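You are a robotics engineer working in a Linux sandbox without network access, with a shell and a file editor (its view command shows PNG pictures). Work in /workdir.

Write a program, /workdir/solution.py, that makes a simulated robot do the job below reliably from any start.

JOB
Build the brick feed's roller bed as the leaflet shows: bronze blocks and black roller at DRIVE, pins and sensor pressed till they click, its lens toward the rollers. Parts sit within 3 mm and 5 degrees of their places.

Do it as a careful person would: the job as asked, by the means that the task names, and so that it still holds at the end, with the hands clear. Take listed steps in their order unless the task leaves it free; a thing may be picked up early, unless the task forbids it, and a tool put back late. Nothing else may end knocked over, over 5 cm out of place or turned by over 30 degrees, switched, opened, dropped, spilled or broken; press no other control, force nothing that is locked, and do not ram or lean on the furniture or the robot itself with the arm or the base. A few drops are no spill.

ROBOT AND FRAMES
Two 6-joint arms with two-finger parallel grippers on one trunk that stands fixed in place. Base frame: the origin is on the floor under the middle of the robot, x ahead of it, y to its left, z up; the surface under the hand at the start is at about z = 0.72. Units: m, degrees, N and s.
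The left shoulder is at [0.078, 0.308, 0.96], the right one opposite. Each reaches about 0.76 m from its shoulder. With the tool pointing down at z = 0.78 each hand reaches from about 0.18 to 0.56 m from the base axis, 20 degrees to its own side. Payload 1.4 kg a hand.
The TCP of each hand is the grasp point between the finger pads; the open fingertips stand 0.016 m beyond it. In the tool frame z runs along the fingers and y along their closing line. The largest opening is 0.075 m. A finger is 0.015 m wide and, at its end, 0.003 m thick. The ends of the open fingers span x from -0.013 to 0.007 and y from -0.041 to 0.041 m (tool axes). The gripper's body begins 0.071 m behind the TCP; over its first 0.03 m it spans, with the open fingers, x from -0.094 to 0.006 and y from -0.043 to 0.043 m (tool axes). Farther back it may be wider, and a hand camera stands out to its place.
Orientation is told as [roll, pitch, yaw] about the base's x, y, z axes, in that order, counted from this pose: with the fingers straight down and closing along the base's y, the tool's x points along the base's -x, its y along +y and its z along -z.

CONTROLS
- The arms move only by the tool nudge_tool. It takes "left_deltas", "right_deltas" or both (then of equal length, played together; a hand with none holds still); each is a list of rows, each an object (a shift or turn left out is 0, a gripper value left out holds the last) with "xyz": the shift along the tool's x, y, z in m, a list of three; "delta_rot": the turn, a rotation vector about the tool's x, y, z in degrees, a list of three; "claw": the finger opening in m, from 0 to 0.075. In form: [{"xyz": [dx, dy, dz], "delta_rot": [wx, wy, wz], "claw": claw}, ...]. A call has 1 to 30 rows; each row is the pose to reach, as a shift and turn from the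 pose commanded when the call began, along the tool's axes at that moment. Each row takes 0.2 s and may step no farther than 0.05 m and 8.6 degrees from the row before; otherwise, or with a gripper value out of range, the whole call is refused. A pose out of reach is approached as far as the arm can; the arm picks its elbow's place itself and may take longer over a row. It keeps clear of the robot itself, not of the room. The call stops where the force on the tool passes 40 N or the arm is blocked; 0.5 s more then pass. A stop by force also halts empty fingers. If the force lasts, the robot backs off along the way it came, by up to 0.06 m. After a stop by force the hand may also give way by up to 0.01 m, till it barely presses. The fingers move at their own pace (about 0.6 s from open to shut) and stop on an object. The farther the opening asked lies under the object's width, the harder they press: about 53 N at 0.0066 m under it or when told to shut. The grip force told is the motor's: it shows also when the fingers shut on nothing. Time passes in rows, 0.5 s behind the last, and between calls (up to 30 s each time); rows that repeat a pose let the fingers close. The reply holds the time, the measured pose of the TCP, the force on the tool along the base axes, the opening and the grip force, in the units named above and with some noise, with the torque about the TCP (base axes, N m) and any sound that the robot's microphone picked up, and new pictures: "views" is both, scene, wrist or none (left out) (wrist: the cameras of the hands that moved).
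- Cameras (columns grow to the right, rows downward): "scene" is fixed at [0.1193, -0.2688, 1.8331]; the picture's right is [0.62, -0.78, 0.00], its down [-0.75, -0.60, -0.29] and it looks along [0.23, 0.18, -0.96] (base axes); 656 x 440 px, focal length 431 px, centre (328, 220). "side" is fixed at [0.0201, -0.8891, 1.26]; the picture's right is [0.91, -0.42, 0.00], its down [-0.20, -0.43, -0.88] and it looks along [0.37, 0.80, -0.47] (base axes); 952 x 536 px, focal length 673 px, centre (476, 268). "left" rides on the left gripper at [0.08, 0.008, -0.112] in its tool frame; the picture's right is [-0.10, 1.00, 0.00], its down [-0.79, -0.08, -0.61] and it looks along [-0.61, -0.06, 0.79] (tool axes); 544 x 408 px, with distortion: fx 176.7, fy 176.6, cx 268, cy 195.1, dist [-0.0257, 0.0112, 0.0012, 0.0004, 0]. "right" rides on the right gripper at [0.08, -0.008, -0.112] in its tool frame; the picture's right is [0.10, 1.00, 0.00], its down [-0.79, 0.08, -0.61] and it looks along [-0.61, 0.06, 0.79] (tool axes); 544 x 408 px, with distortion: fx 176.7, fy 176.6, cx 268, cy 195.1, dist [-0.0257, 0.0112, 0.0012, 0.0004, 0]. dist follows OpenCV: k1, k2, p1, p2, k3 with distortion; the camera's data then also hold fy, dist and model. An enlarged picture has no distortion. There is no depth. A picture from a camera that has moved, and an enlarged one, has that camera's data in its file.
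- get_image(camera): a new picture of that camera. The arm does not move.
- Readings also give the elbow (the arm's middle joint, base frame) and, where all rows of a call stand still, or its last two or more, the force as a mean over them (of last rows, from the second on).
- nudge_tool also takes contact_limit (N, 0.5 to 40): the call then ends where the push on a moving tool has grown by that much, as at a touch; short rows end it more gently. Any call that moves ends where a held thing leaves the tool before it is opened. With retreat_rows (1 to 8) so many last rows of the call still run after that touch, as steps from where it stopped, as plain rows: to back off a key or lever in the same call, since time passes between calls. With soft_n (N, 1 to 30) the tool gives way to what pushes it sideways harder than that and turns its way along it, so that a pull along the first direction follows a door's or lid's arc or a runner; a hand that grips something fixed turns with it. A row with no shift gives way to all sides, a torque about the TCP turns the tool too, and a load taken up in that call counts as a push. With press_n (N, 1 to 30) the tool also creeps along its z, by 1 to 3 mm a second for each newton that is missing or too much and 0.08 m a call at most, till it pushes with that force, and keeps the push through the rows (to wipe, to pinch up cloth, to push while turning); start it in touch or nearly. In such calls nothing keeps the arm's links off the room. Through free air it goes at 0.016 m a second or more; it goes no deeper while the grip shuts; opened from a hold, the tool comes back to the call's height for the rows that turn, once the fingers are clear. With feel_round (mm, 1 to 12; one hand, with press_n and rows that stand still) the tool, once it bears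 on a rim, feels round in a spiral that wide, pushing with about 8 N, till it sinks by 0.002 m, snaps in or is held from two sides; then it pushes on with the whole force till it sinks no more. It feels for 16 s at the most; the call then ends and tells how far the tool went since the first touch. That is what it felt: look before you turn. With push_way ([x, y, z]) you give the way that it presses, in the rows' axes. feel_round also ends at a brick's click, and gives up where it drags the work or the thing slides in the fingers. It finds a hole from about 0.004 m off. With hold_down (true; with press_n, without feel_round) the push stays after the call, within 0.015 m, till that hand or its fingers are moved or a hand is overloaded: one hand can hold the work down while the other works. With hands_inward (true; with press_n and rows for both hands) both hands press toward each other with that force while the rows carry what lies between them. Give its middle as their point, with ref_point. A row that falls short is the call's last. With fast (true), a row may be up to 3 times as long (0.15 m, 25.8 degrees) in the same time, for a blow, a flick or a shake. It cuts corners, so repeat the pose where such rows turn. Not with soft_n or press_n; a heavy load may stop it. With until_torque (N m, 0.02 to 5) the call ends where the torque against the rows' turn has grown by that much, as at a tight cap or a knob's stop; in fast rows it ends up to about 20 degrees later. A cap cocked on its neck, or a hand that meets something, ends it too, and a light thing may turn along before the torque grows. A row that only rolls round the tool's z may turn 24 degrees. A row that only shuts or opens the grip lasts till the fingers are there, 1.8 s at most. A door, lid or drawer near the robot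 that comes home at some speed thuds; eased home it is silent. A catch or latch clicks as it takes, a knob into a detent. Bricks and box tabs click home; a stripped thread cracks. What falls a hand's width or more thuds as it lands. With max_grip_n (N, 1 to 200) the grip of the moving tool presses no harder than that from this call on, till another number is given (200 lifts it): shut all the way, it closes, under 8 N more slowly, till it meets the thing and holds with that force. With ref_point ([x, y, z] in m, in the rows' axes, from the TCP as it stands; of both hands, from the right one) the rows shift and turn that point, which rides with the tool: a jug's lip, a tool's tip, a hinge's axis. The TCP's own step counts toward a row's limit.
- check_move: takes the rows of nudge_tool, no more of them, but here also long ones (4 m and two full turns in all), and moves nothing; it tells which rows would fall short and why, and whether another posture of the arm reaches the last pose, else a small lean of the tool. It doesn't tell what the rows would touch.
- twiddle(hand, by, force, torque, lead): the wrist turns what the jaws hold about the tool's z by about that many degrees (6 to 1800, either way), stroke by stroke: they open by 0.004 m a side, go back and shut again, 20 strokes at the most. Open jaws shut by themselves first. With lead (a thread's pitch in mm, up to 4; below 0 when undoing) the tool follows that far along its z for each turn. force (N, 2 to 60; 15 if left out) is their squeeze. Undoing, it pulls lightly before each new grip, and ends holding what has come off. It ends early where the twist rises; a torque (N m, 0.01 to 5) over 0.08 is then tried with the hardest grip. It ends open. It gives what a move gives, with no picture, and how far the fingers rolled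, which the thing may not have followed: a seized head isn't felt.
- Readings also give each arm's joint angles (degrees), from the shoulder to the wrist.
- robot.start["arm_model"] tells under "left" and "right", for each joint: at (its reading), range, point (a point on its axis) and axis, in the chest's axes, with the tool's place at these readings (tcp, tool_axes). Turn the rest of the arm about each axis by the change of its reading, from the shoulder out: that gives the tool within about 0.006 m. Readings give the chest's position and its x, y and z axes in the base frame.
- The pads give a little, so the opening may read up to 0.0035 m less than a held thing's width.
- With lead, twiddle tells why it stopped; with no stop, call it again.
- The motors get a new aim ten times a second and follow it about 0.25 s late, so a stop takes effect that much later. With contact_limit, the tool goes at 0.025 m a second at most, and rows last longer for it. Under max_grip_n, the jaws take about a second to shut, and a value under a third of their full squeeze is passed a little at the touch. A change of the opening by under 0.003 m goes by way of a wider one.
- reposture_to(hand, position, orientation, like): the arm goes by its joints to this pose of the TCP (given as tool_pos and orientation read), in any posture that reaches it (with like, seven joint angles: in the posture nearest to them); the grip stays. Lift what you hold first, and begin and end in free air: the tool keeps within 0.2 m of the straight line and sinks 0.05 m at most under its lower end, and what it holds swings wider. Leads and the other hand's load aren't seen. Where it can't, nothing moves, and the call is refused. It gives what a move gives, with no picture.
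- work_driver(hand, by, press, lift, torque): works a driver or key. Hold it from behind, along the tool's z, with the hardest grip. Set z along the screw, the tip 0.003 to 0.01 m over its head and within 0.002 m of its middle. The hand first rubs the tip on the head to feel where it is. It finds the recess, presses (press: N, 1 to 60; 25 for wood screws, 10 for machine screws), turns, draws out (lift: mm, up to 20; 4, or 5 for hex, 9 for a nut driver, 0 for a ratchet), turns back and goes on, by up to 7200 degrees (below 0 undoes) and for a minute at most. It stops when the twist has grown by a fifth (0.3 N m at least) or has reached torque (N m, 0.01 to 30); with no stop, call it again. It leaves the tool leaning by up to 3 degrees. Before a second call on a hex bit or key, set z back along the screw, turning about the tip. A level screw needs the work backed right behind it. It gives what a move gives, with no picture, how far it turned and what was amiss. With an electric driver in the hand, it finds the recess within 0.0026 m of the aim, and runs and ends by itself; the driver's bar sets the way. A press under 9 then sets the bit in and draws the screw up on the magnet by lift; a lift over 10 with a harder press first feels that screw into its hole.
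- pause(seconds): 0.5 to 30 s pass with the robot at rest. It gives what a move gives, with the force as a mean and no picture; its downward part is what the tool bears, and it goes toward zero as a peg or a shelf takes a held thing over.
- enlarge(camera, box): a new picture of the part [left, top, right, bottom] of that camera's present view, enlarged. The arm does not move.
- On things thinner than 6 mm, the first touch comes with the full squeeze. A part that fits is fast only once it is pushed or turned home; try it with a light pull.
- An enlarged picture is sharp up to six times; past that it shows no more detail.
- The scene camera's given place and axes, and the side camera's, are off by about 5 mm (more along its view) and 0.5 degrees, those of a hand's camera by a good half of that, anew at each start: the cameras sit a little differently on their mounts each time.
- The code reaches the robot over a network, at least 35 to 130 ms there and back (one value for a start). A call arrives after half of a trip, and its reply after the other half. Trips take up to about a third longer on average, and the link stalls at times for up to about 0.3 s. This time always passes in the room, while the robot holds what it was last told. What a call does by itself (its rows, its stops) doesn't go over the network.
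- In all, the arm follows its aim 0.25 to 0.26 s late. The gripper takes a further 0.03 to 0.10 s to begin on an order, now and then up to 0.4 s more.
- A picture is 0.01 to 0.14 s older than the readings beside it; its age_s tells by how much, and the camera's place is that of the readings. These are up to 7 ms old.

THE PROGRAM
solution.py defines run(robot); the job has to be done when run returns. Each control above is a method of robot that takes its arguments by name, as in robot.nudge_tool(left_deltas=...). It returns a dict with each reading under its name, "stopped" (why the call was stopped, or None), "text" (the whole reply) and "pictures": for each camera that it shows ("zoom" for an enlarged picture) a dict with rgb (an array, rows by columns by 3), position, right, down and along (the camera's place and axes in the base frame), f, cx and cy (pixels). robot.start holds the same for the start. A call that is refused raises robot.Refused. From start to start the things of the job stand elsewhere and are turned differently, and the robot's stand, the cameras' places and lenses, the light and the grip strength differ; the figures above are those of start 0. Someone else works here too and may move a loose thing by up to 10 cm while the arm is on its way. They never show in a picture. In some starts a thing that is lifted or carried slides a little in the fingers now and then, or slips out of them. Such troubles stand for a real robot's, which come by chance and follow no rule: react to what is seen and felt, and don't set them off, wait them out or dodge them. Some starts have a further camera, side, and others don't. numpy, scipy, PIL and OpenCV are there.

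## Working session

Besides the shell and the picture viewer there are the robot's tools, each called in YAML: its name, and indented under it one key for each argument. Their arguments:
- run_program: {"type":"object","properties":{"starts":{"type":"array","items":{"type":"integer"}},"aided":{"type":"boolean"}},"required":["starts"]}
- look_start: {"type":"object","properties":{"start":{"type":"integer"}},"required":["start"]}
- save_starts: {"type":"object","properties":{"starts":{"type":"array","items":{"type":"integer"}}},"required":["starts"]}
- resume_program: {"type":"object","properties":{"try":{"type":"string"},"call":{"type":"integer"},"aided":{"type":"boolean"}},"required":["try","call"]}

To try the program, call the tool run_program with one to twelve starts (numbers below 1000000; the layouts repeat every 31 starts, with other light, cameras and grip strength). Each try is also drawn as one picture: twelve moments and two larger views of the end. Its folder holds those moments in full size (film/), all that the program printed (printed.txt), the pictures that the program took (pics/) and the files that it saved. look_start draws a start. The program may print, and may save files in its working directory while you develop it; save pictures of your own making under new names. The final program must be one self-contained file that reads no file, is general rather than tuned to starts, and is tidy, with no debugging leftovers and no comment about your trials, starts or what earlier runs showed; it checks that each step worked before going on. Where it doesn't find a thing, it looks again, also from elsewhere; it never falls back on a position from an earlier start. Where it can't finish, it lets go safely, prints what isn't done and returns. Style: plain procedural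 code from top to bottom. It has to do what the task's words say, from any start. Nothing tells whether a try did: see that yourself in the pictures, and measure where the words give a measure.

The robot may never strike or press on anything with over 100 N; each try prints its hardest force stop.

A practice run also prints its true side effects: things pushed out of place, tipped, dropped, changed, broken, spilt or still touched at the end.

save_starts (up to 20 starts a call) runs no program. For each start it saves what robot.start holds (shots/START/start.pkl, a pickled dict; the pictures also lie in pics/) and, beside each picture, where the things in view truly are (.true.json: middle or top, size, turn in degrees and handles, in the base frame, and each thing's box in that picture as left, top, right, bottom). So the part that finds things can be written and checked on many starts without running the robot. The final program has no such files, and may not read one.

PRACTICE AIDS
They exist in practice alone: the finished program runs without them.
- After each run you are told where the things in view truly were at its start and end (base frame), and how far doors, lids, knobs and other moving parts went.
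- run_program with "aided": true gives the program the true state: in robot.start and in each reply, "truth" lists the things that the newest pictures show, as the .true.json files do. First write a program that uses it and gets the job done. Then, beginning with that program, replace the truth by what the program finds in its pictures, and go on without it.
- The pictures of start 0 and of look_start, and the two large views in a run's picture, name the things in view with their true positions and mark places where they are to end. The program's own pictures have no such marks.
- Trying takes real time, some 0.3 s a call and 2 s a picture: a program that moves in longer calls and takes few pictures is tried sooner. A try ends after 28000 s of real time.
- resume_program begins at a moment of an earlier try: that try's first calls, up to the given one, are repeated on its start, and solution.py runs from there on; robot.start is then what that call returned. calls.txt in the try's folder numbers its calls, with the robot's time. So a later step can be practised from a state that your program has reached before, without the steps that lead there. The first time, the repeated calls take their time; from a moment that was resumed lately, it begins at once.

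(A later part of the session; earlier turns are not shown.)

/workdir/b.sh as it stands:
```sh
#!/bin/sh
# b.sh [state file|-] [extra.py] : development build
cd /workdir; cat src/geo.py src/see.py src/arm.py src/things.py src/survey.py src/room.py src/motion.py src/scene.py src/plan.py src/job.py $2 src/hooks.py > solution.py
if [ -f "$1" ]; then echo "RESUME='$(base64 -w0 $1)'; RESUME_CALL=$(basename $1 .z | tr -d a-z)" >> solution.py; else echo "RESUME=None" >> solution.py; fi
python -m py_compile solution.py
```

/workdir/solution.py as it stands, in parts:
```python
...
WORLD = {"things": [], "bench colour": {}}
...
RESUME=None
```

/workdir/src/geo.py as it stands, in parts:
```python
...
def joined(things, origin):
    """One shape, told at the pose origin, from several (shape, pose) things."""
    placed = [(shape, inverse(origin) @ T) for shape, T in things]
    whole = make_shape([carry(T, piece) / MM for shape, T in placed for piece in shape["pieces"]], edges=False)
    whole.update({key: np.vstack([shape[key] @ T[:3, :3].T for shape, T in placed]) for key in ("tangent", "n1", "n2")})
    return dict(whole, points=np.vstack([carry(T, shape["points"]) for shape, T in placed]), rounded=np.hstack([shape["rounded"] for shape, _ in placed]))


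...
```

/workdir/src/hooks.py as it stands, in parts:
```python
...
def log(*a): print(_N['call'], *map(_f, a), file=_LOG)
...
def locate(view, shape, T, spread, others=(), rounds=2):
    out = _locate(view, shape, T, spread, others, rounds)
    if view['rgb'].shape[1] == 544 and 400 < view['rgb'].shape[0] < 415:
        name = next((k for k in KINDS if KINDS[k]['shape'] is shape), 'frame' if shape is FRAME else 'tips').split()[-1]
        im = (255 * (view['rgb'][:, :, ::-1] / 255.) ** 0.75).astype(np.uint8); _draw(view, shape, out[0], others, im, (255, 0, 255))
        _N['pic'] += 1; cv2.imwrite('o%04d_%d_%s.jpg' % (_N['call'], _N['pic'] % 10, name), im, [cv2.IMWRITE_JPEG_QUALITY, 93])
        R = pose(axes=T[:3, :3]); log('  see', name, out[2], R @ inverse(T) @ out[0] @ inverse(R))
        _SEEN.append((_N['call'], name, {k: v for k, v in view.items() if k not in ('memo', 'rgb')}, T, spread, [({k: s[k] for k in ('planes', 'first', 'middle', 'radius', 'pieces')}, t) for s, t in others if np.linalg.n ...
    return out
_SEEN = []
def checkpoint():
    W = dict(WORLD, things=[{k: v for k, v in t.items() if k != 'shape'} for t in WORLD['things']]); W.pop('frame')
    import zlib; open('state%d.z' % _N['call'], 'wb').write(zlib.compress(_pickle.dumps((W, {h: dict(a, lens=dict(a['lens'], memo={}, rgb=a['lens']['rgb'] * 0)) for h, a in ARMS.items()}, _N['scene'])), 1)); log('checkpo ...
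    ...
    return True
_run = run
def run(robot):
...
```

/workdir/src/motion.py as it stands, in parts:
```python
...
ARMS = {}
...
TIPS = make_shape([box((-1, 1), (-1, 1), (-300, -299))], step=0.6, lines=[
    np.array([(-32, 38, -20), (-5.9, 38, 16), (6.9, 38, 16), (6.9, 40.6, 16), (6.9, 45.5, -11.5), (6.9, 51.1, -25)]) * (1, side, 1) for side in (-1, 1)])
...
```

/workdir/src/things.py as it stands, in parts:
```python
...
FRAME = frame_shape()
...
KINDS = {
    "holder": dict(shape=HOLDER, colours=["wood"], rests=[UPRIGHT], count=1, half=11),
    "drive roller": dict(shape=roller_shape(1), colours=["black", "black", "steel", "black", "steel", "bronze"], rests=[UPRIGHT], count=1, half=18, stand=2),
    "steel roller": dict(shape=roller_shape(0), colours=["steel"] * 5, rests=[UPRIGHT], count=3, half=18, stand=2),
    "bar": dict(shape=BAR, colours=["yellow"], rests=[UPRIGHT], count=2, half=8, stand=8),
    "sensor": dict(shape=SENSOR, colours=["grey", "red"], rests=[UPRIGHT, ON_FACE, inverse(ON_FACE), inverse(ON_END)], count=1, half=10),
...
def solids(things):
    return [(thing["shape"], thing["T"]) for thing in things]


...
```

```bash
cd /workdir; cat src/job.py
```

```text
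# ------------------------------------------------------------------ taking a part

# For each family: how wide a close view of it is (mm), how much of its outline must show in one, and how hard it is gripped (N).
VIEW_SIZE = {"block": 70, "pin": 75, "sensor": 85, "roller": 230, "bar": 230}
LEAST_SHARE = {"block": 0.62, "pin": 0.58, "sensor": 0.5, "roller": 0.62, "bar": 0.62}
GRIP = {"block": 40, "pin": 40, "sensor": 40, "roller": 50, "bar": 50}


def backed_off(tool, millimetres):
    """The tool pose drawn back upward, between the planes of its fingers."""
    return pose(unit(EZ - tool[2, 1] * tool[:3, 1]) * millimetres * MM) @ tool


def held_pose(hand):
    return true_pose(hand) @ ARMS[hand]["grip"]


def look_at(robot, hand, thing, mm, least):
    """Looks at a loose part that is known to about so many millimetres. False if it isn't there like that."""
    T, shape, kind = thing["T"], thing["shape"], family(thing["kind"])
    flat = kind in ("roller", "bar") or abs(corners_of(shape, T)[:, 2].min() - BENCH) < 3 * MM and np.abs(T[2, :3]).max() > 0.995
    tilt, yaw = 1 if flat else 3 * mm, min(2.5 * mm, 60 * mm * MM / shape["radius"])
    view = close_view(robot, hand, carry(T, shape["middle"]), VIEW_SIZE[kind] + 15 * mm)
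    spread = spread_in(spread_of((mm, mm, 0.7 if flat else mm), (tilt, tilt, yaw)), pose(T[:3, 3]), T)
    return sight(hand, view, thing, spread, LEAST_SHARE[kind] + least, 2 if flat else 5)


def look_in_hand(robot, hand, *guesses):
    """Finds how the held part sits in the fingers. False if it can't be made out."""
    arm, tool = ARMS[hand], true_pose(hand)
    thing, guesses, fits = arm["held"], [arm["grip"], *guesses], []
    view = close_view(robot, hand, carry(held_pose(hand), thing["shape"]["middle"]), VIEW_SIZE[family(thing["kind"])])
    swung = [shift(z=10) @ turn(EY, swing) @ shift(z=-10) @ arm["grip"] for swing in (20, -20, 45, -45)]
    least = LEAST_SHARE[family(thing["kind"])]
    for play, grip in [(1, grip) for grip in guesses] + [(3, grip) for grip in guesses + swung]:
        spread = spread_in(spread_of((1.5 * play, 0.5 * play, 1.5 * play), (1.5 * play, 3 * play, 1.5 * play)), shift(z=10), grip)
        fits.append(locate(view, thing["shape"], tool @ grip, spread, in_the_way(hand, thing), 3 * play))
        if fits[-1][2] > least + 0.11:
            break
    seen, _, share = max(fits, key=lambda fit: fit[2])
    if share > least:
        note("in hand", inverse(held_pose(hand)) @ seen, seen)
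        arm["grip"], thing["T"] = inverse(tool) @ seen, seen
    return share > least


def check_hold(robot, hand, *guesses):
    if not look_in_hand(robot, hand, *guesses):
        raise Mishap(f"a {ARMS[hand]['held']['kind']} is not in the fingers as it should be")


def look_again(robot, hand, thing):
    """Searches round a part that is not as it was believed to be."""
    WORLD["things"] = without(WORLD["things"], thing)
    if not search_near(robot, hand, thing["kind"], thing["T"][:3, 3], 150 + 1.5 * VIEW_SIZE[family(thing["kind"])]):
        WORLD["mirages"].append(thing)
        raise Mishap(f"a {thing['kind']} is not where it was")


def pick(robot, thing, to_go, rough):
    """Takes a part in the way that is cheapest to finish from. Gives the hand that holds it, or None if it needs a new plan."""
    name, (planned, hand, tool, width, opening) = thing["kind"], best_grasp(thing, to_go, rough)
    arm = ARMS[hand]
    bring_up(robot, hand)
    WORLD["trying"] = tool
    travel(robot, hand, backed_off(tool, 55), opening)
    if not look_at(robot, hand, thing, 2.5, 0.06):
        WORLD["shunned"].append(tool)
        return look_again(robot, hand, thing)
    cost, hand, tool, width, opening = best_grasp(thing, to_go, rough, [hand], tool)
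    log("TAKE", hand, cost, "lean", np.arccos(-tool[2, 2]) / DEG, "cant", np.arcsin(tool[2, 1]) / DEG, "open", opening, "q", joints_to(hand, tool))
    if cost > planned + 1.5 and (not np.isfinite(cost) or best_grasp(thing, to_go, rough)[0] < cost - 1):
        return None
    grasp = inverse(thing["T"]) @ tool
    travel(robot, hand, backed_off(tool, 55), opening, needless=15)
    glide(robot, hand, backed_off(tool, 28), claw=opening)
    look_at(robot, hand, thing, 1.5, 0)
    tool = WORLD["trying"] = thing["T"] @ grasp
    settle(robot, hand, backed_off(tool, 22), (1.3, 1.3, 5))
    glide(robot, hand, backed_off(tool, 1), 0.2)
    settle(robot, hand, tool, (2, 2, 1.6), 3)
    note("grasp miss", inverse(tool) @ true_pose(hand), tool)
    squeeze(robot, hand, 0, max_grip_n=GRIP[family(name)])
    if not width - 4.5 < arm["width"] < opening - 3:
        raise Mishap(f"the fingers missed a {name}")
    as_it_lay = inverse(true_pose(hand)) @ thing["T"]
    squared = pose(as_it_lay[:3, 3] * (1, 0, 1), Rotation.align_vectors([EY], [as_it_lay[:3, :3] @ closing_axis(name, as_it_lay)])[0].as_matrix() @ as_it_lay[:3, :3])
    arm.update(held=thing, grip=squared, taken_at=true_pose(hand))
    glide(robot, hand, raised(true_pose(hand), 35))
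    check_hold(robot, hand, as_it_lay)
    return hand


# ------------------------------------------------------------------ putting a part down

def let_go(robot, hand):
    arm = ARMS[hand]
    ease(robot, hand)
    arm["held"]["T"], arm["held"] = held_pose(hand), None
    squeeze(robot, hand, min(arm["width"] + 9, 75), max_grip_n=200)
    glide(robot, hand, backed_off(true_pose(hand), 35), 0.3)


def put_down(robot, hand, T):
    """Sets the held part down at the pose T."""
    arm, thing = ARMS[hand], ARMS[hand]["held"]
    WORLD["trying"] = T @ inverse(arm["grip"])
    travel(robot, hand, raised(T, 25) @ inverse(arm["grip"]))
    look_in_hand(robot, hand)
    glide(robot, hand, raised(T, 6) @ inverse(arm["grip"]), 0.3)
    bear(robot, hand, raised(T, -1) @ inverse(arm["grip"]), -EZ, arm["grip"][:3, 3])
    note("set down", inverse(T) @ held_pose(hand), T)
    let_go(robot, hand)
    thing["T"] = righted(thing, corners_of(thing["shape"], T)[:, 2].min())


def righted(thing, level):
    """The resting pose that a part falls to on a level."""
    T, kind = thing["T"], family(thing["kind"])
    ups = [unit(T[2, :3] * ((1, 1, 0) if kind == "pin" else (0, 1, 1)))] if kind in ("pin", "roller") else [*np.eye(3), *-np.eye(3)]
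    up = max(ups, key=lambda u: u @ T[2, :3])
    return resting(thing["shape"], pose(T[:3, 3], Rotation.align_vectors([EZ], [T[:3, :3] @ up])[0].as_matrix() @ T[:3, :3]), level)


# ------------------------------------------------------------------ putting a part in

# For each family (mm): how far below its middle it goes in first and how far to each side, how high over its seat it is when it
# meets the frame, and under what height it has entered.
ENTRY = {"block": (12.75, 0, 25.7, 21.5), "roller": (0, 70, 25, 8), "bar": (4.8, 60, 7.5, 3.8), "pin": (28, 0, 19.5, 15), "sensor": (20.6, 0, 9.6, 5.5)}
CLICKING = ("pin", "sensor")


def look_at_frame(robot, hand, point):
    """Makes the arm's model right round a point of the frame."""
    return any(sight(hand, close_view(robot, hand, point, size), WORLD["frame"], spread_of(0.05, 0.02), 0.55) for size in (170, 330))


def press_down(robot, hand, tool, point, forces):
    """Presses harder and harder at a point of the tool, until something snaps home or the arm can do no more."""
    try:
        for force in forces:
            if not WORLD["snapped"]:
                bear(robot, hand, tool, -force * EZ, point)
                log("press", force, (true_pose(hand)[:3, 3] - tool[:3, 3]) / MM, "F", ARMS[hand]["force"])
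    except Mishap:
        command(robot, hand, ARMS[hand]["q"])
    bear(robot, hand, tool, -0.5 * EZ, point)


def entry_tool(hand, entry, height, aside, leaning=1.0):
    """The tool pose that holds the part's nose so many millimetres over and beside its seat."""
    axes = entry["upright"][:3, :3] @ Rotation.from_rotvec(entry["lean"] * leaning).as_matrix()
    return pose(entry["seat"] + (height * EZ + aside) * MM - axes @ entry["nose"], axes) @ inverse(ARMS[hand]["grip"])


def entry_miss(hand, entry):
    """How far the held part's nose is from its seat, counting the higher end of a long part (mm)."""
    T = held_pose(hand)
    return (carry(T, entry["nose"]) - entry["seat"]) / MM + entry["span"] * abs(T[2, 0]) * EZ


def push_in(robot, hand, entry, height, aside, force, leaning=1.0):
    """Pushes the held part toward a height over its seat. True if it has entered."""
    bear(robot, hand, entry_tool(hand, entry, height, aside, leaning), force, carry(ARMS[hand]["grip"], entry["nose"]), 6)
    log("push", height, np.array(force), "->", entry_miss(hand, entry), "F", ARMS[hand]["force"])
    return entry_miss(hand, entry)[2] < entry["deep"]


def peck(robot, hand, entry, aside):
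    """Lowers the held part once. A block comes down with its low flange outside the wall and slides up to it. True if it enters."""
    top, deep, side = entry["top"], entry["deep"], entry["side"]
    settle(robot, hand, entry_tool(hand, entry, top + 5, aside + 3 * side), (1.2 if side.any() else 0.8, 0.8, 2.5))
    log("hover", aside, entry_miss(hand, entry), "F", ARMS[hand]["force"], "turn", pose_twist(true_pose(hand) @ inverse(entry_tool(hand, entry, top, aside)))[3:] / DEG)
    entered = push_in(robot, hand, entry, top - 3, aside + 3 * side, 0 * EZ)
    for sideways, down in ((0.7, 1.0), (1.2, 2.0 if side.any() else 3.0)):
        off = (entry_miss(hand, entry) - aside) * (1, 1, 0)
        way = side if side.any() else unit(off) * (np.linalg.norm(off) > 1.2)
        if way.any() and not entered:
            push_in(robot, hand, entry, top - 1.5, aside, -sideways * way - 0.3 * EZ)
        entered = entered or push_in(robot, hand, entry, deep - 2, aside, -0.4 * way - down * EZ)
    return entered


def try_in(robot, hand, place, release, attempt):
    """Pecks round the place with the held part, turned as in the pose release, and sinks it in. True if it is in."""
    arm, name = ARMS[hand], ARMS[hand]["held"]["kind"]
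    kind, upright = family(name), nearest_alike(name, place, release)
    below, span, top, deep = ENTRY[kind]
    nose, lean = -below * MM * EZ * np.sign(upright[2, 2] + 1e-6), pose_twist(inverse(upright) @ release)[3:]
    entry = dict(upright=upright, lean=lean, nose=nose, seat=carry(upright, nose), span=span, top=top, deep=deep + (kind == "bar") * 3.5 * np.linalg.norm(lean),
                 side=unit(release[:3, 2] * (1, 1, 0)) * (kind == "block"))
    WORLD.update(trying=entry_tool(hand, entry, top, 0), snapped=False)
    if travel(robot, hand, entry_tool(hand, entry, top + 25, 0), needless=32):
        look_at_frame(robot, hand, entry["seat"])
    glide(robot, hand, entry_tool(hand, entry, top + 9, 3 * entry["side"]))
    look_at_frame(robot, hand, entry["seat"])
    check_hold(robot, hand)
    glide(robot, hand, entry_tool(hand, entry, top + 6, 3 * entry["side"]))
    way = upright[:3, 0] if kind in ("block", "roller") else unit((entry["seat"] - (true_pose(hand) @ arm["mount"])[:3, 3]) * (1, 1, 0))
    angles = (0, 180) if kind == "block" else np.array((0, 180, 90, 270)) + 45 * attempt
    if not any(peck(robot, hand, entry, aside) for aside in [0 * EZ] + [(2.3 + 0.8 * attempt) * carry(turn(EZ, a), way) for a in angles]):
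        return False
    aside = entry_miss(hand, entry) * (1, 1, 0)
    if kind == "block":
        for leaning, sideways in ((0.3, 0), (-0.3, 0.5), (0.5, -0.5)):
            push_in(robot, hand, entry, 13, aside, sideways * entry["side"] - (1 + 2 * abs(sideways)) * EZ, leaning)
            if entry_miss(hand, entry)[2] < 17.5:
                break
    elif kind in CLICKING:
        press_down(robot, hand, entry_tool(hand, entry, 1, aside, 0.3), carry(arm["grip"], nose), (3, 7, 11, 15))
    else:
        push_in(robot, hand, entry, 0, aside, -EZ)
    if WORLD["snapped"] and kind in CLICKING:
        return True
    look_in_hand(robot, hand)
    log("in at", entry_miss(hand, entry))
    return entry_miss(hand, entry)[2] < entry["deep"] + (1 if kind != "block" else -1)


def work_in(robot, hand, place, maps):
    """Works the held part into its place, in a new way each time it sticks."""
    name = ARMS[hand]["held"]["kind"]
    goals = release_poses(name, place)
    for attempt in range(3):
        k, cost = best_release(hand, goals, maps)
        if not np.isfinite(cost):
            break
        release = goals[k][0]
        log("PUT", hand, cost, inverse(WORLD["frame"]["T"]) @ release, "q", joints_to(hand, release @ inverse(ARMS[hand]["grip"])))
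        if try_in(robot, hand, place, release, attempt):
            return
        goals[k] = (release, goals[k][1] + 0.15)
    raise Mishap(f"a {name} does not go in")


def seat_gap(robot, hand, thing, place):
    """Looks at a part that was let into its place. Gives how far it is from sitting there (mm); depth counts less, as it shows less."""
    name, shape, kind = thing["kind"], thing["shape"], family(thing["kind"])
    place = nearest_alike(name, place, thing["T"])
    look_at_frame(robot, hand, place[:3, 3])
    view, fits = close_view(robot, hand, place[:3, 3] + 5 * MM * EZ, VIEW_SIZE[kind] + 25), []
    for T, mm, degrees in ((raised(place, 1), (0.7, 0.7, 4), 1.5), (thing["T"], (3, 3, 7), min(8, 0.25 / shape["radius"]))):
        fits.append(locate(view, shape, T, spread_in(spread_of(mm, degrees), pose(T[:3, 3]), T), in_the_way(hand, thing), 4))
    thing["T"], _, share = fits[int(fits[1][2] > fits[0][2] + 0.05)]
    note("seat", inverse(place) @ thing["T"], place)
    if share < LEAST_SHARE[kind]:
        raise Mishap(f"a {name} is not in its place")
    ends = shape["radius"] * np.array([EX, -EX] if kind in ("bar", "roller") else [EZ / 2, -EZ / 2] if kind == "pin" else [EX / 2, -EX / 2, EY / 2, -EY / 2])
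    off, ray = (carry(thing["T"], ends) - carry(place, ends)) / MM, unit(place[:3, 3] - view["T"][:3, 3])
    return np.linalg.norm(off - 0.55 * np.outer(off @ ray, ray), axis=1).max()


def press_home(robot, hand, thing, place):
    """Presses a part into its seat with the fingertips."""
    kind, T = family(thing["kind"]), thing["T"]
    opening, top = 14 * (kind == "block"), np.r_[T[:2, 3], corners_of(thing["shape"], T)[:, 2].max()]
    ways = list(itertools.product((90, 270) if kind == "block" else range(0, 360, 15), range(-20, 46, 5)))
    tips = [7 * MM * np.clip(lean / 15, -1, 1) * EX + 16 * MM * EZ for _, lean in ways]
    tools = np.array([pose(top, place[:3, :3]) @ turn(EZ, yaw) @ turn(EY, -lean) @ pose(axes=DOWN) @ pose(-tip) for (yaw, lean), tip in zip(ways, tips)])
    costs = tool_costs(hand, raised(tools, 3), opening, obstacles(thing))[0] + [abs(lean - 10) / 100 for _, lean in ways]
    if np.isfinite(costs.min()):
        tool, tip = tools[costs.argmin()], tips[costs.argmin()]
        log("HOME", hand, costs.min(), "q", joints_to(hand, tool))
        travel(robot, hand, raised(tool, 25), opening)
        look_at_frame(robot, hand, top)
        settle(robot, hand, raised(tool, 5), (0.8, 0.8, 2.5))
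        press_down(robot, hand, raised(tool, -3), tip, (1.5, 6, 11, 16, 21) if kind in CLICKING else (1.5, 4))
        glide(robot, hand, raised(tool, 35), 0.3, claw=45)


def seat(robot, hand, thing, place):
    """Lets go of a part that has entered its place, and makes sure of it. From then on it counts as a piece of the frame."""
    let_go(robot, hand)
    gap = seat_gap(robot, hand, thing, place)
    for _ in range(2):
        log("gap", gap, WORLD["snapped"])
        if gap < 15 and (not WORLD["snapped"] if family(thing["kind"]) in CLICKING else gap > 2.2):
            press_home(robot, hand, thing, place)
            gap = seat_gap(robot, hand, thing, place)
    if gap < 2.6 or gap < 4 and WORLD["snapped"] and family(thing["kind"]) in CLICKING:
        thing["T"], frame = place, WORLD["frame"]
        frame["shape"] = joined(solids([frame, thing]), frame["T"])
        WORLD.update(things=without(WORLD["things"], thing), built=WORLD["built"] + [thing])
        log("BUILT", thing["kind"])


# ------------------------------------------------------------------ the job

STEPS = ["bronze block", "nylon block", "drive roller", "steel roller", "bar", "pin", "sensor"]


def move_one(robot, name):
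    """Brings one part of a kind into its place, or a step nearer to it."""
    if not of_kind(WORLD["things"], name):
        search_bench(robot, name)
    thing, to_go, rough, stops, onward = best_plan(name)
    hand = pick(robot, thing, to_go, rough)
    if hand is None:
        return
    maps, places = obstacles(thing), open_places(name)
    direct, place = min(((best_release(hand, release_poses(name, place), maps)[1] + 0.3 * (place[0, 3] < WORLD["frame"]["T"][0, 3]), place)
                         for place in places), key=lambda pair: pair[0])
    if direct > 1.6:
        if not len(stops):
            _, stops, onward = ways_on(name, places, maps, 2)
        stop, roundabout = best_stopover(hand, stops, onward, maps)
        log("direct", direct, "roundabout", roundabout)
        if roundabout < direct:
            return put_down(robot, hand, stop)
    work_in(robot, hand, place, maps)
    seat(robot, hand, thing, place)


def free_hand(robot, hand):
    """Gets a hand empty and clear of everything after a mishap."""
    arm = ARMS[hand]
    command(robot, hand, in_range(arm["q"] + arm["droop"]))
    if not arm["held"]:
        squeeze(robot, hand, min(arm["width"] + 6, 75), max_grip_n=200)
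    glide(robot, hand, raised(true_pose(hand), 35), 0.3, contact_limit=30)
    command(robot, hand, in_range(arm["q"] + arm["droop"]))
    if arm["width"] < 3:
        arm["held"] = None
    if arm["held"]:
        look_in_hand(robot, hand)
        name, maps = arm["held"]["kind"], obstacles(arm["held"])
        stops = stopovers(name, maps, rests_of(name))
        stop, cost = best_stopover(hand, stops, [T[2, 2] < 0.9 for T in stops], maps)
        back = family(name) in ("roller", "bar") and arm["taken_at"][2, 3] < BENCH + 0.035 or not np.isfinite(cost)
        put_down(robot, hand, arm["taken_at"] @ arm["grip"] if back else stop)


def clear_hands(robot):
    for hand, arm in ARMS.items():
        if arm["held"] or np.abs(arm["q"] - PARKED).max() > 6:
            free_hand(robot, hand)
        park(robot, hand)


def build(robot):
    """Fits the parts in the leaflet's order. After a mishap it frees the hands and surveys the bench anew."""
    fresh = bool(WORLD["things"])
    for name in dev_steps(STEPS):
        moves, mishaps = 0, 0
        while len(of_kind(WORLD["built"], name)) < KINDS[name]["count"]:
            moves += 1
            if moves > 8 + 6 * KINDS[name]["count"] or mishaps > 4 + KINDS[name]["count"]:
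                return
            try:
                WORLD["trying"] = None
                if not fresh:
                    if "ground" in WORLD:
                        clear_hands(robot)
                    survey(robot)
                    fresh = True
                move_one(robot, name)
                checkpoint()
            except (Mishap, robot.Refused) as mishap:
                print("Trying again:", mishap)
                log("MISHAP", mishap)
                WORLD["shunned"] += [WORLD["trying"]] * (WORLD["trying"] is not None)
                fresh, mishaps = False, mishaps + 1


def run(robot):
    if not resume():
        for hand in SIDE:
            wake(robot, hand)
    build(robot)
    for _ in range(3):
        try:
            clear_hands(robot)
            break
        except (Mishap, robot.Refused) as mishap:
            print("Trying again:", mishap)
    left = {name: KINDS[name]["count"] - len(of_kind(WORLD["built"], name)) for name in STEPS}
    print("Not done: " + ", ".join(f"{count} x {name}" for name, count in left.items() if count) if any(left.values()) else "The roller bed is built.")
```

```bash
cd /workdir; cat src/survey.py; cat t3.py; cat tt.sh; cat dev.py | head -80; cat x.py x0.py
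```

```text
# ------------------------------------------------------------------ finding things in a view

AREA = box((170, 835), (-640, 480), (1000 * BENCH,)) * MM
WORLD = {"things": [], "built": [], "bench colour": {}, "shunned": [], "mirages": [], "snapped": False}


def silhouette(view, things, grow=0):
    mask = np.zeros(view["rgb"].shape[:2], np.uint8)
    for shape, T in things:
        for piece in shape["pieces"]:
            points = carry(T, piece)
            if ((points - view["T"][:3, 3]) @ view["T"][:3, 2]).min() > 0.01:
                cv2.fillConvexPoly(mask, cv2.convexHull(np.round(16 * project(view, points)).astype(np.int32)), 1, shift=4)
    return grown(mask, grow)


def disc(radius):
    return cv2.getStructuringElement(cv2.MORPH_ELLIPSE, (2 * int(round(radius)) + 1,) * 2)


def grown(mask, radius):
    return cv2.dilate(mask.astype(np.uint8), disc(radius)) > 0


def pixels_per_mm(view, point):
    return view["f"][0] * MM / max((point - view["T"][:3, 3]) @ view["T"][:3, 2], 0.05)


def bench_scale(view):
    return pixels_per_mm(view, on_level(view, np.array(view["rgb"].shape[1::-1]) / 2, BENCH))


def over_bench(view):
    """The pixels that look at the work area."""
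    spots = on_level(view, np.indices(view["rgb"].shape[1::-1], np.float32).T, BENCH)
    return ((spots[..., :2] > AREA.min(0)[:2]) & (spots[..., :2] < AREA.max(0)[:2])).all(2) & ((spots - view["T"][:3, 3]) @ view["T"][:3, 2] > 0)


def crop(view, shape, T, margin):
    """The part of a view round a shape, with a margin in millimetres."""
    uv, border = project(view, corners_of(shape, T)), margin * pixels_per_mm(view, T[:3, 3]) + 8
    h, w = view["rgb"].shape[:2]
    (x0, y0), (x1, y1) = np.clip(uv.min(0) - border, 0, (w - 16, h - 16)).astype(int), np.clip(uv.max(0) + border, 16, (w, h)).astype(int)
    return dict(view, rgb=view["rgb"][y0:max(y1, y0 + 16), x0:max(x1, x0 + 16)], c=view["c"] - (x0, y0), memo={})


def smooth_patches(view):
    """Labels of the patches that no edge crosses; 0 marks the edges."""
    image = cv2.GaussianBlur(tones(view), (0, 0), 1.0)
    slope = np.sqrt((cv2.Sobel(image, cv2.CV_32F, 1, 0) ** 2 + cv2.Sobel(image, cv2.CV_32F, 0, 1) ** 2).max(2)) / 8
    edges = (slope > max(0.8, 3 * np.median(slope[slope > 0]))).astype(np.uint8)
    return cv2.connectedComponents(1 - cv2.morphologyEx(edges, cv2.MORPH_CLOSE, disc(2)), connectivity=4)[1]


def colour_masks(view, camera):
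    """Which pixels have which colour, judged against the green of the bench. Glare counts as bench."""
    if "masks" not in view["memo"]:
        image = np.log(cv2.GaussianBlur(view["rgb"].astype(np.float32), (0, 0), 0.8) + 8)
        u, v, light = image[..., 0] - image[..., 1], image[..., 2] - image[..., 1], image.mean(2)
        if camera not in WORLD["bench colour"]:
            green = (u < -0.03) & (v < -0.03) & (light > 3)
            WORLD["bench colour"][camera] = np.median(u[green]), np.median(v[green])
        u, v = u - WORLD["bench colour"][camera][0], v - WORLD["bench colour"][camera][1]
        green = (np.abs(u) < 0.065) & (v > -0.14) & (v < 0.08)
        patches = smooth_patches(view)
        greenness = np.bincount(patches.ravel(), green.ravel()) / np.maximum(np.bincount(patches.ravel()), 1)
        share, total = (cv2.GaussianBlur(a[::8, ::8].astype(np.float32), (0, 0), 10) for a in (green, green * light))
        light -= cv2.resize((total + 1e-4 * np.median(light)) / (share + 1e-4), light.shape[::-1])
        bench = green | (patches > 0) & (greenness > 0.15)[patches] & (u < 0.25) & ((light > -0.15) | (u < 0.1))
        plain = ~bench & (u > 0) & (u < 0.25) & (v > -0.06) & (v < 0.27)
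        view["memo"]["masks"] = {
            "bench": bench, "steel": plain, "frame": plain & (v > 0.1) & (light > -0.3), "black": plain & (light < -0.15),
            "grey": plain & (u > 0.11) & (v > 0.08) | (light < -0.6) & (u < 0.25) & (v > -0.06),
            "white": plain & (u > 0.1) & ((v < 0.095) & (light > -0.5) | (view["rgb"].min(2) > 215)),
            "wood": (u > 0.23) & (u < 0.55) & (v < 0.01) & (v > -0.36), "red": (u > 0.4) & (v > -0.1),
            "yellow": (u > 0.18) & (u < 0.42) & (v < -0.38), "bronze": (u > 0.22) & (u < 0.75) & (v < -0.3), "cloth": (u > 0.62) & (v < -0.3)}
    return view["memo"]["masks"]


def find_frame(view, masks):
    """The frame's pose as the view tells it, or None."""
    cells = np.stack(np.meshgrid(np.arange(0.25, 0.85, 0.005), np.arange(-0.5, 0.45, 0.005), [BENCH + 0.03], indexing="ij"), -1)[:, :, 0]
    grey = sample(masks["frame"].astype(np.float32), project(view, cells))
    x, y = np.mgrid[-40:41, -40:41] * 5.0
    tries = []
    for yaw in range(-90, 90, 6):
        a, b = np.abs(x * np.cos(yaw * DEG) + y * np.sin(yaw * DEG)), np.abs(y * np.cos(yaw * DEG) - x * np.sin(yaw * DEG))
        fit = cv2.filter2D(grey, -1, 2.0 * ((a < 78) & (b < 135)) - ((a < 100) & (b < 157)), borderType=cv2.BORDER_CONSTANT)
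        tries.append((fit.max(), yaw, cells.reshape(-1, 3)[fit.argmax()]))
    _, yaw, middle = max(tries, key=lambda t: t[0])
    T = pose((*middle[:2], BENCH)) @ turn(EZ, yaw)
    view = crop(view, FRAME, T, 70)
    found = [locate(view, FRAME, T @ turn(EZ, flip), spread_of(7, (0.5, 0.5, 3)), rounds=4) for flip in (0, 180)]
    T, _, share = max(found, key=lambda f: f[2])
    return T if share > 0.6 else None


def stencil(view, kind, T, window, scale):
    """For each colour of a kind, where it shows in a scaled window of the view."""
    low, size = window
    names = sorted(set(kind["colours"]))
    labels = np.zeros(size[::-1], np.uint8)
    pieces = [carry(T, piece) for piece in kind["shape"]["pieces"]]
    for k in np.argsort([-np.linalg.norm(piece.mean(0) - view["T"][:3, 3]) for piece in pieces]):
        hull = cv2.convexHull(np.round(16 * ((project(view, pieces[k]) - low) * scale - 0.5)).astype(np.int32))
        cv2.fillConvexPoly(labels, hull, names.index(kind["colours"][k]) + 1, shift=4)
    return {name: (labels == k + 1).astype(np.float32) for k, name in enumerate(names)}


def match_rests(view, masks, kind, seed):
    """For each way of resting, the pose near the pixel seed whose outline covers most of the right colours."""
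    shape = kind["shape"]
    middle = on_level(view, seed, BENCH + kind["half"] * MM)
    reach = (shape["radius"] + np.linalg.norm(shape["middle"])) / MM
    per_mm = pixels_per_mm(view, middle)
    step = max(0.8, reach / 50)
    scale, half, play = 1 / (step * per_mm), int(1.3 * reach / step), int(0.75 * reach / step)
    to_window = np.array([[scale, 0, half + play - 0.5 - scale * seed[0]], [0, scale, half + play - 0.5 - scale * seed[1]]])
    gain = {name: 2 * cv2.warpAffine(masks[name].view(np.uint8), to_window, (2 * (half + play),) * 2).astype(np.float32) - 1
            for name in kind["colours"]}
    best = []
    for rest in kind["rests"]:
        tries = []
        for yaw in np.arange(0, 360 if len(set(kind["colours"])) > 1 or shape is BLOCK else 180, min(10.0, 300 / reach)):
            T = resting(shape, pose(middle) @ turn(EZ, yaw) @ rest, BENCH + 0.7 * kind.get("stand", 0) * MM)
            T[:3, 3] = on_level(view, seed, T[2, 3])
            drawn = stencil(view, kind, T, (seed - half / scale, (2 * half,) * 2), scale)
            fit = sum(cv2.matchTemplate(gain[name], drawn[name], cv2.TM_CCORR) * (1 + 3 * (name != kind["colours"][0]) * (name != "steel"))
                      for name in drawn)
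            T[:3, 3] = on_level(view, seed + (np.array(cv2.minMaxLoc(fit)[3]) - play) / scale, T[2, 3])
            tries.append((fit.max(), fit.max() / sum(d.sum() for d in drawn.values()), T))
        best.append(max(tries, key=lambda t: t[0]))
    return [(gained / max(b[0] for b in best), filled, T) for gained, filled, T in best if filled > 0.25]


def set_down(view, shape, T, others):
    """Slides a pose along the line of sight until the shape lies on something; None if nothing would hold it."""
    way = view["T"][:3, 3] - T[:3, 3]
    body = shape["pieces"][0] if shape is PIN else np.vstack([*shape["pieces"], shape["points"][::5]])

    def sunk(lift):
        points = carry(pose(way / way[2] * lift * MM) @ T, body)
        return min([points[:, 2].min() - BENCH + 1.5 * MM] + [depth_in(other, carry(inverse(at), points)).min() for other, at in others]) < -2 * MM

    lift = next((lift for lift in range(90) if not sunk(lift)), 0)
    return pose(way / way[2] * (lift + 2 * (lift > 0)) * MM) @ T if sunk(lift - 12) else None


def ray_spread(view, T, aside, along, tilt, yaw):
    """The covariance of a pose that is less sure along the line of sight (millimetres and degrees)."""
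    way = np.r_[unit(view["T"][:3, 3] - T[:3, 3]), 0, 0, 0] * along * MM
    return spread_in(spread_of((aside, aside, 0.5), (tilt, tilt, yaw)) + np.outer(way, way), pose(T[:3, 3]), T)


def fit_at(view, masks, name, seed, others):
    """The thing of a kind that best explains the view near the pixel seed, or None."""
    kind, fits = KINDS[name], []
    shape, reach = kind["shape"], kind["shape"]["radius"] / MM
    for gained, filled, T in match_rests(view, masks, kind, seed):
        askew = np.abs(T[2, :3]).max() < 0.99
        usual = 0.06 * (T[2, 2] > 0.9) * (shape is not PIN) - 0.04 * askew
        T = set_down(view, shape, T, others) if gained > 0.7 else None
        if T is not None:
            spread = ray_spread(view, T, max(1.5, reach / 30), 1 + 0.4 * kind.get("stand", 0) + 2 * askew, 1 + 7 * askew, min(6, 200 / reach))
            T, _, share = locate(crop(view, shape, T, 25), shape, T, spread, others, 1 + (reach > 60))
            fits.append((share + 0.5 * gained + usual, {"kind": name, "shape": shape, "T": T, "sure": share + 0.5 * min(filled, 0.8)}))
    return max(fits, key=lambda f: f[0])[1] if fits else None


def find_kind(view, masks, name, count, others, least):
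    """Up to count things of a kind that the masks show, the surest first."""
    kind, masks, found = KINDS[name], dict(masks), []
    per_mm = bench_scale(view)
    size = int(1.3 * kind["half"] * per_mm) | 1
    length = int(max(size, kind["shape"]["radius"] / MM * per_mm)) | 1
    colour = masks[kind["colours"][0]].astype(np.float32)
    dense = cv2.blur(colour, (size, size))
    merit = (dense > 0.5) * (2 + 3 * dense + 2 * cv2.blur(colour, (length, length)) - 6 * cv2.blur(colour, (4 * length, 4 * length)))
    for _ in range(count + 20):
        _, top, _, seed = cv2.minMaxLoc(merit)
        if top <= 0 or sum(thing["sure"] > 1.15 for thing in found) >= count:
            break
        cv2.circle(merit, seed, max(size, length // 3), 0, -1)
        thing = fit_at(view, masks, name, np.array(seed, float), others + solids(found))
        if thing and thing["sure"] > least:
            found.append(thing)
            covered = silhouette(view, solids([thing]), per_mm)
            merit[covered] = 0
            masks.update({key: masks[key] & ~covered for key in kind["colours"]})
    return sorted(found, key=lambda thing: -thing["sure"])[:count]


def large_areas(view, masks, blind):
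    """The pixels of the leaflets and of cloth."""
    per_mm = bench_scale(view) / 2
    areas, inside = [], over_bench(view)
    for mask, least, sides in ((masks["white"] & inside, 30, 4), (masks["cloth"], 15, 8)):
        small = cv2.morphologyEx((mask & ~blind)[::2, ::2].astype(np.uint8), cv2.MORPH_CLOSE, disc(2 * per_mm))
        cv2.drawContours(small, cv2.findContours(small, cv2.RETR_EXTERNAL, cv2.CHAIN_APPROX_SIMPLE)[0], -1, 1, -1)
        whole = np.zeros_like(small)
        for contour in cv2.findContours(cv2.morphologyEx(small, cv2.MORPH_OPEN, disc(least * per_mm)), cv2.RETR_EXTERNAL, cv2.CHAIN_APPROX_SIMPLE)[0]:
            hull = cv2.convexHull(contour)
            simple = [cv2.approxPolyN(hull, n) for n in range(sides, min(len(hull), 9))]
            cv2.fillConvexPoly(whole, next((p for p in simple if cv2.contourArea(p) < 1.03 * cv2.contourArea(hull)), hull), 1)
        areas.append(cv2.resize(cv2.dilate(whole, disc(1)), mask.shape[::-1], interpolation=cv2.INTER_NEAREST) > 0)
    return areas


def find_things(view, camera, wanted, known, blind):
    """The wanted things {kind: count} in a view, apart from the known ones and outside the blind pixels."""
    masks = colour_masks(view, camera)
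    paper, cloth = large_areas(view, masks, blind)
    free = over_bench(view) & ~(blind | paper | cloth)
    free &= ~silhouette(view, solids(t for t in known if t["kind"] not in ("frame", "holder")), 2)
    on_frame = silhouette(view, solids(t for t in known if t["kind"] == "frame"), 2)
    found = []
    for bleed, (name, count) in itertools.product((0, 6), wanted.items()):
        count -= sum(thing["kind"] == name for thing in found)
        if count > 0:
            left = {key: masks[key] & free & ~(on_frame & (key in ("steel", "black", "grey") and not bleed)) for key in KINDS[name]["colours"]}
            if bleed:
                left = {key: grown(mask, bleed * bench_scale(view)) & free & (mask | ~masks["bench"]) for key, mask in left.items()}
            new = find_kind(view, left, name, count, solids(known + found), 1.0 if bleed else 0.78)
            found += new
            if name != "holder":
                free &= ~silhouette(view, solids(new), 2)
    return found
exec(open('dev.py').read())
def lean(T): return '%d/%d'%(np.degrees(np.arccos(-T[2,2]))*np.sign(-T[2,0]+1e-6),np.degrees(np.arcsin(T[2,1])))
only=os.environ.get('ONLY','')
for s in map(int,sys.argv[1:]):
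    fake(s); line='%d (%.2f,%.2f)'%(s,*WORLD['frame']['T'][:2,3]); t0=time.time()
    for name in STEPS:
        out=[]
        while open_places(name):
            places=open_places(name); t=of_kind(WORLD['things'],name)[0]; j=0
            if name[:3] in only or not only:
              try:
                t,to_go,rough,stops,onward=best_plan(name); c,h,tool,w,o=best_grasp(t,to_go,rough)
                ARMS[h].update(grip=inverse(tool)@t['T'],width=w); maps=obstacles(t)
                j=int(np.argmin([best_release(h,release_poses(name,p),maps)[1]+0.3*(p[0,3]<WORLD['frame']['T'][0,3]) for p in places]))
                out.append('%.1f%s%s(%s)'%(c,h[0],'R' if rough else 's' if len(stops) else '',lean(tool)) if c>1.7 else '.')
              except Mishap: out.append('NO(%d,%d)'%tuple(1000*t['T'][:2,3]))
            t['T']=places[j]; fr=WORLD['frame']; fr['shape']=joined(solids([fr,t]),fr['T']); WORLD.update(things=without(WORLD['things'],t),built=WORLD['built']+[t])
        line+=' '+name[:2]+':'+''.join(out)
    print(line,'%.0fs'%(time.time()-t0),flush=True)
export OMP_NUM_THREADS=1; python t.py 0 1 2 3 4 5 6 7 8 9 > /tmp/a.txt 2>&1 & python t.py 10 11 12 13 14 15 16 17 18 19 > /tmp/b.txt 2>&1; wait; cat /tmp/a.txt /tmp/b.txt
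import json,pickle,glob,sys,time,os
for _f in ('geo','see','arm','things','survey','room','motion','scene','plan','job'):
    if os.path.exists(f'/workdir/src/{_f}.py'): exec(compile(open(f'/workdir/src/{_f}.py').read(),f'src/{_f}.py','exec'))
from mont import mont
np.set_printoptions(suppress=True,linewidth=200,precision=2)
def loadp(f):
    c=json.load(open(f[:-4]+'.json')); c['rgb']=cv2.imread(f)[:,:,::-1].copy(); return c
def load(f): return make_view(loadp(f))
def draw(view,things,others=(),scale=1.5,col=(0,0,255),im=None,gamma=1):
    if im is None: im=cv2.resize((255*(view['rgb'][:,:,::-1]/255.)**gamma).astype(np.uint8),None,fx=scale,fy=scale,interpolation=cv2.INTER_CUBIC)
    for k,(s,T) in enumerate(things):
        l=outline(view,s,T,list(others)+[t for j,t in enumerate(things) if j!=k],3000)
        for u in l['uv']:
            x,y=np.round((u+.5)*scale-.5).astype(int); im[y,x]=col
    return im
STARTS=range(20)
def log(*a): pass
def fake(s):
    "world from the stored survey of a start"
    WORLD.clear(); WORLD.update({'bench colour':{},'built':[],'shunned':[],'mirages':[],'snapped':False})
    v=pickle.load(open(f'/tmp/sv{s}.pkl','rb')); v['T'],F,th=pickle.load(open(f'/tmp/th{s}.pkl','rb'))
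    for t in th: t['shape']=KINDS[t['kind']]['shape']
    WORLD['frame']={'kind':'frame','shape':FRAME,'T':F}; WORLD['things']=[WORLD['frame']]+th
    for h in SIDE: ARMS[h]={'q':PARKED,'model':np.zeros(18),'held':None}
    tr=json.load(open(glob.glob(f'shots/{s}/pics/*scene*.true.json')[0])); tr=tr['things'] if isinstance(tr,dict) else tr
    off=np.median([min((x['T'][:3,3]-t['centre'] for x in th),key=np.linalg.norm) for t in tr],0)
    for h in SIDE: ARMS[h]['model'][15:17]=off[:2]/MM
    map_ground(v,'scene',arm_pixels(v)); return v
def hmap():
    h=obstacles()[150:900,150:1450,1]; return cv2.applyColorMap(np.clip(np.sqrt(h)*24,0,255).astype(np.uint8),cv2.COLORMAP_TURBO)[::-1,::-1]


def DEV_STEPS(steps):
    p = _N['proxy'].start['right_tool_pos']
    if any(abs(p[1] - y) < 0.0003 and abs(p[2] - z) < 0.002 for y, z in ((-0.1574, 1.013), (-0.2258, 0.9619), (-0.4295, 0.9591), (-0.4505, 0.9961))): return steps[:4]
    return ['sensor', 'bar', 'pin']


def DEV_STEPS(steps): return []
```

```bash
cd /workdir; python - <<'E'
s=open('src/hooks.py').read()
a=s.index('def checkpoint():'); b=s.index('_run = run')
new='''def _strip(ts): return [{k: v for k, v in t.items() if k != 'shape'} for t in ts]
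def checkpoint():
    W = dict(WORLD, things=_strip(WORLD['things']), built=_strip(WORLD['built']), mirages=_strip(WORLD['mirages'])); W.pop('frame')
    import zlib; open('state%d.z' % _N['call'], 'wb').write(zlib.compress(_pickle.dumps((W, {h: dict(a, lens=dict(a['lens'], memo={}, rgb=a['lens']['rgb'] * 0)) for h, a in ARMS.items()}, _N['scene'])), 1)); log('checkpoint')
def resume():
    if not RESUME: return False
    import zlib, base64; W, A, _N['scene'] = _pickle.loads(zlib.decompress(base64.b64decode(RESUME))); WORLD.update(W); ARMS.update(A)
    for t in WORLD['things'] + WORLD['built'] + WORLD['mirages']: t['shape'] = FRAME if t['kind'] == 'frame' else KINDS[t['kind']]['shape']
    fr = WORLD['frame'] = WORLD['things'][0]; _N['proxy'].start = dict(_N['proxy'].start, pictures={'scene': _N['scene']}); _N['call'] = RESUME_CALL
    for t in WORLD['built']: fr['shape'] = joined(solids([fr, t]), fr['T'])
    return True
'''
s=s[:a]+new+s[b:]
s=s.replace("'frame' if shape is FRAME else 'tips'","'tips' if shape is TIPS else 'frame'")
open('src/hooks.py','w').write(s)
E
export OMP_NUM_THREADS=1; (time sh tt.sh) 2>&1 | tail -30
```

```text
0 19s 20 s100 s83 err [] holder [-140   27   10] [(0, 20)]
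1 24s 20 h111 s109 err [] holder [-139   27   12] [(1, 20)]
2 21s 20 s110 s104 err [] holder [-140   27   12] [(0, 20)]
3 22s 20 h110 s111 s97 s97 err [] holder [-140   27   11] [(0, 20), (0, 32)]
4 19s 20 s111 s106 err [] holder [-140   27   11] [(0, 20), (2, 33)]
5 20s 20 s101 err [] holder [-139   27   12] [(1, 20)]
6 22s 20 s110 s94 err [] holder [-140   27   12] [(0, 20), (179, 8)]
7 28s 20 s110 s106 s101 err [] holder [-140   27   11] [(0, 20), (1, 30)]
8 19s 20  err [] holder [-140   27   12] [(1, 20)]
9 18s 20 s110 s108 err [] holder [-140   27   12] [(0, 20)]
10 23s 20 s106 s103 err [] holder [-140   27   11] [(0, 19)]
11 18s 20  err [] holder [-139   27   11] [(0, 20), (0, 30)]
12 19s 20 s107 s97 s94 err [] holder [-140   27   11] [(0, 20)]
13 17s 20 s111 err [] holder [-140   27   11] [(0, 20)]
14 19s 20 h110 s104 s83 err [] holder [-140   27   11] [(1, 20)]
15 23s 20 s102 p109 err [] holder [-140   27   11] [(0, 19)]
16 22s 20 s104 err [] holder [-140   27   11] [(0, 20)]
17 23s 20 s109 s106 s103 err [] holder [-140   27   11] [(0, 20)]
18 21s 20 s104 s101 s98 err [] holder [-139   27   12] [(1, 20), (0, 32)]
19 19s 20 s109 s107 err [] holder [-141   27   12] [(0, 20)]

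real	4m30.967s
user	8m14.607s
sys	0m18.862s
```

```bash
cd /workdir; ./b.sh -; export OMP_NUM_THREADS=1; nohup nice python t3.py 2 3 5 7 10 12 13 14 15 17 18 19 8 > /tmp/t3.txt 2>&1 &
cat q8.py
```

```text
exec(open('dev.py').read())
ims=[]
for s in (0,1,4,8,11):
    fake(s); bl=of_kind(WORLD['things'],'nylon block'); t=max(bl,key=lambda t:t['T'][0,3])
    WORLD['things']=[x for x in WORLD['things'] if 'block' not in x['kind'] or x is t]
    g,w,own=grasps_of('nylon block'); t0=time.time()
    c,h,tool,w,o=best_grasp(t,np.zeros((2,len(g))),True); G=inverse(t['T'])@tool
    print(s,'%.2f'%c,h,'tip in block',carry(G,(0,0,.016))*1000,'y axis',G[:3,1],'w',w,o,'lean',np.arccos(-tool[2,2])/DEG,'cant',np.arcsin(tool[2,1])/DEG,'q',joints_to(h,tool),'%.0fs'%(time.time()-t0))
    ims.append(hmap()[:330,250:750].copy())
mont(ims,'pics/a.png',3)
```

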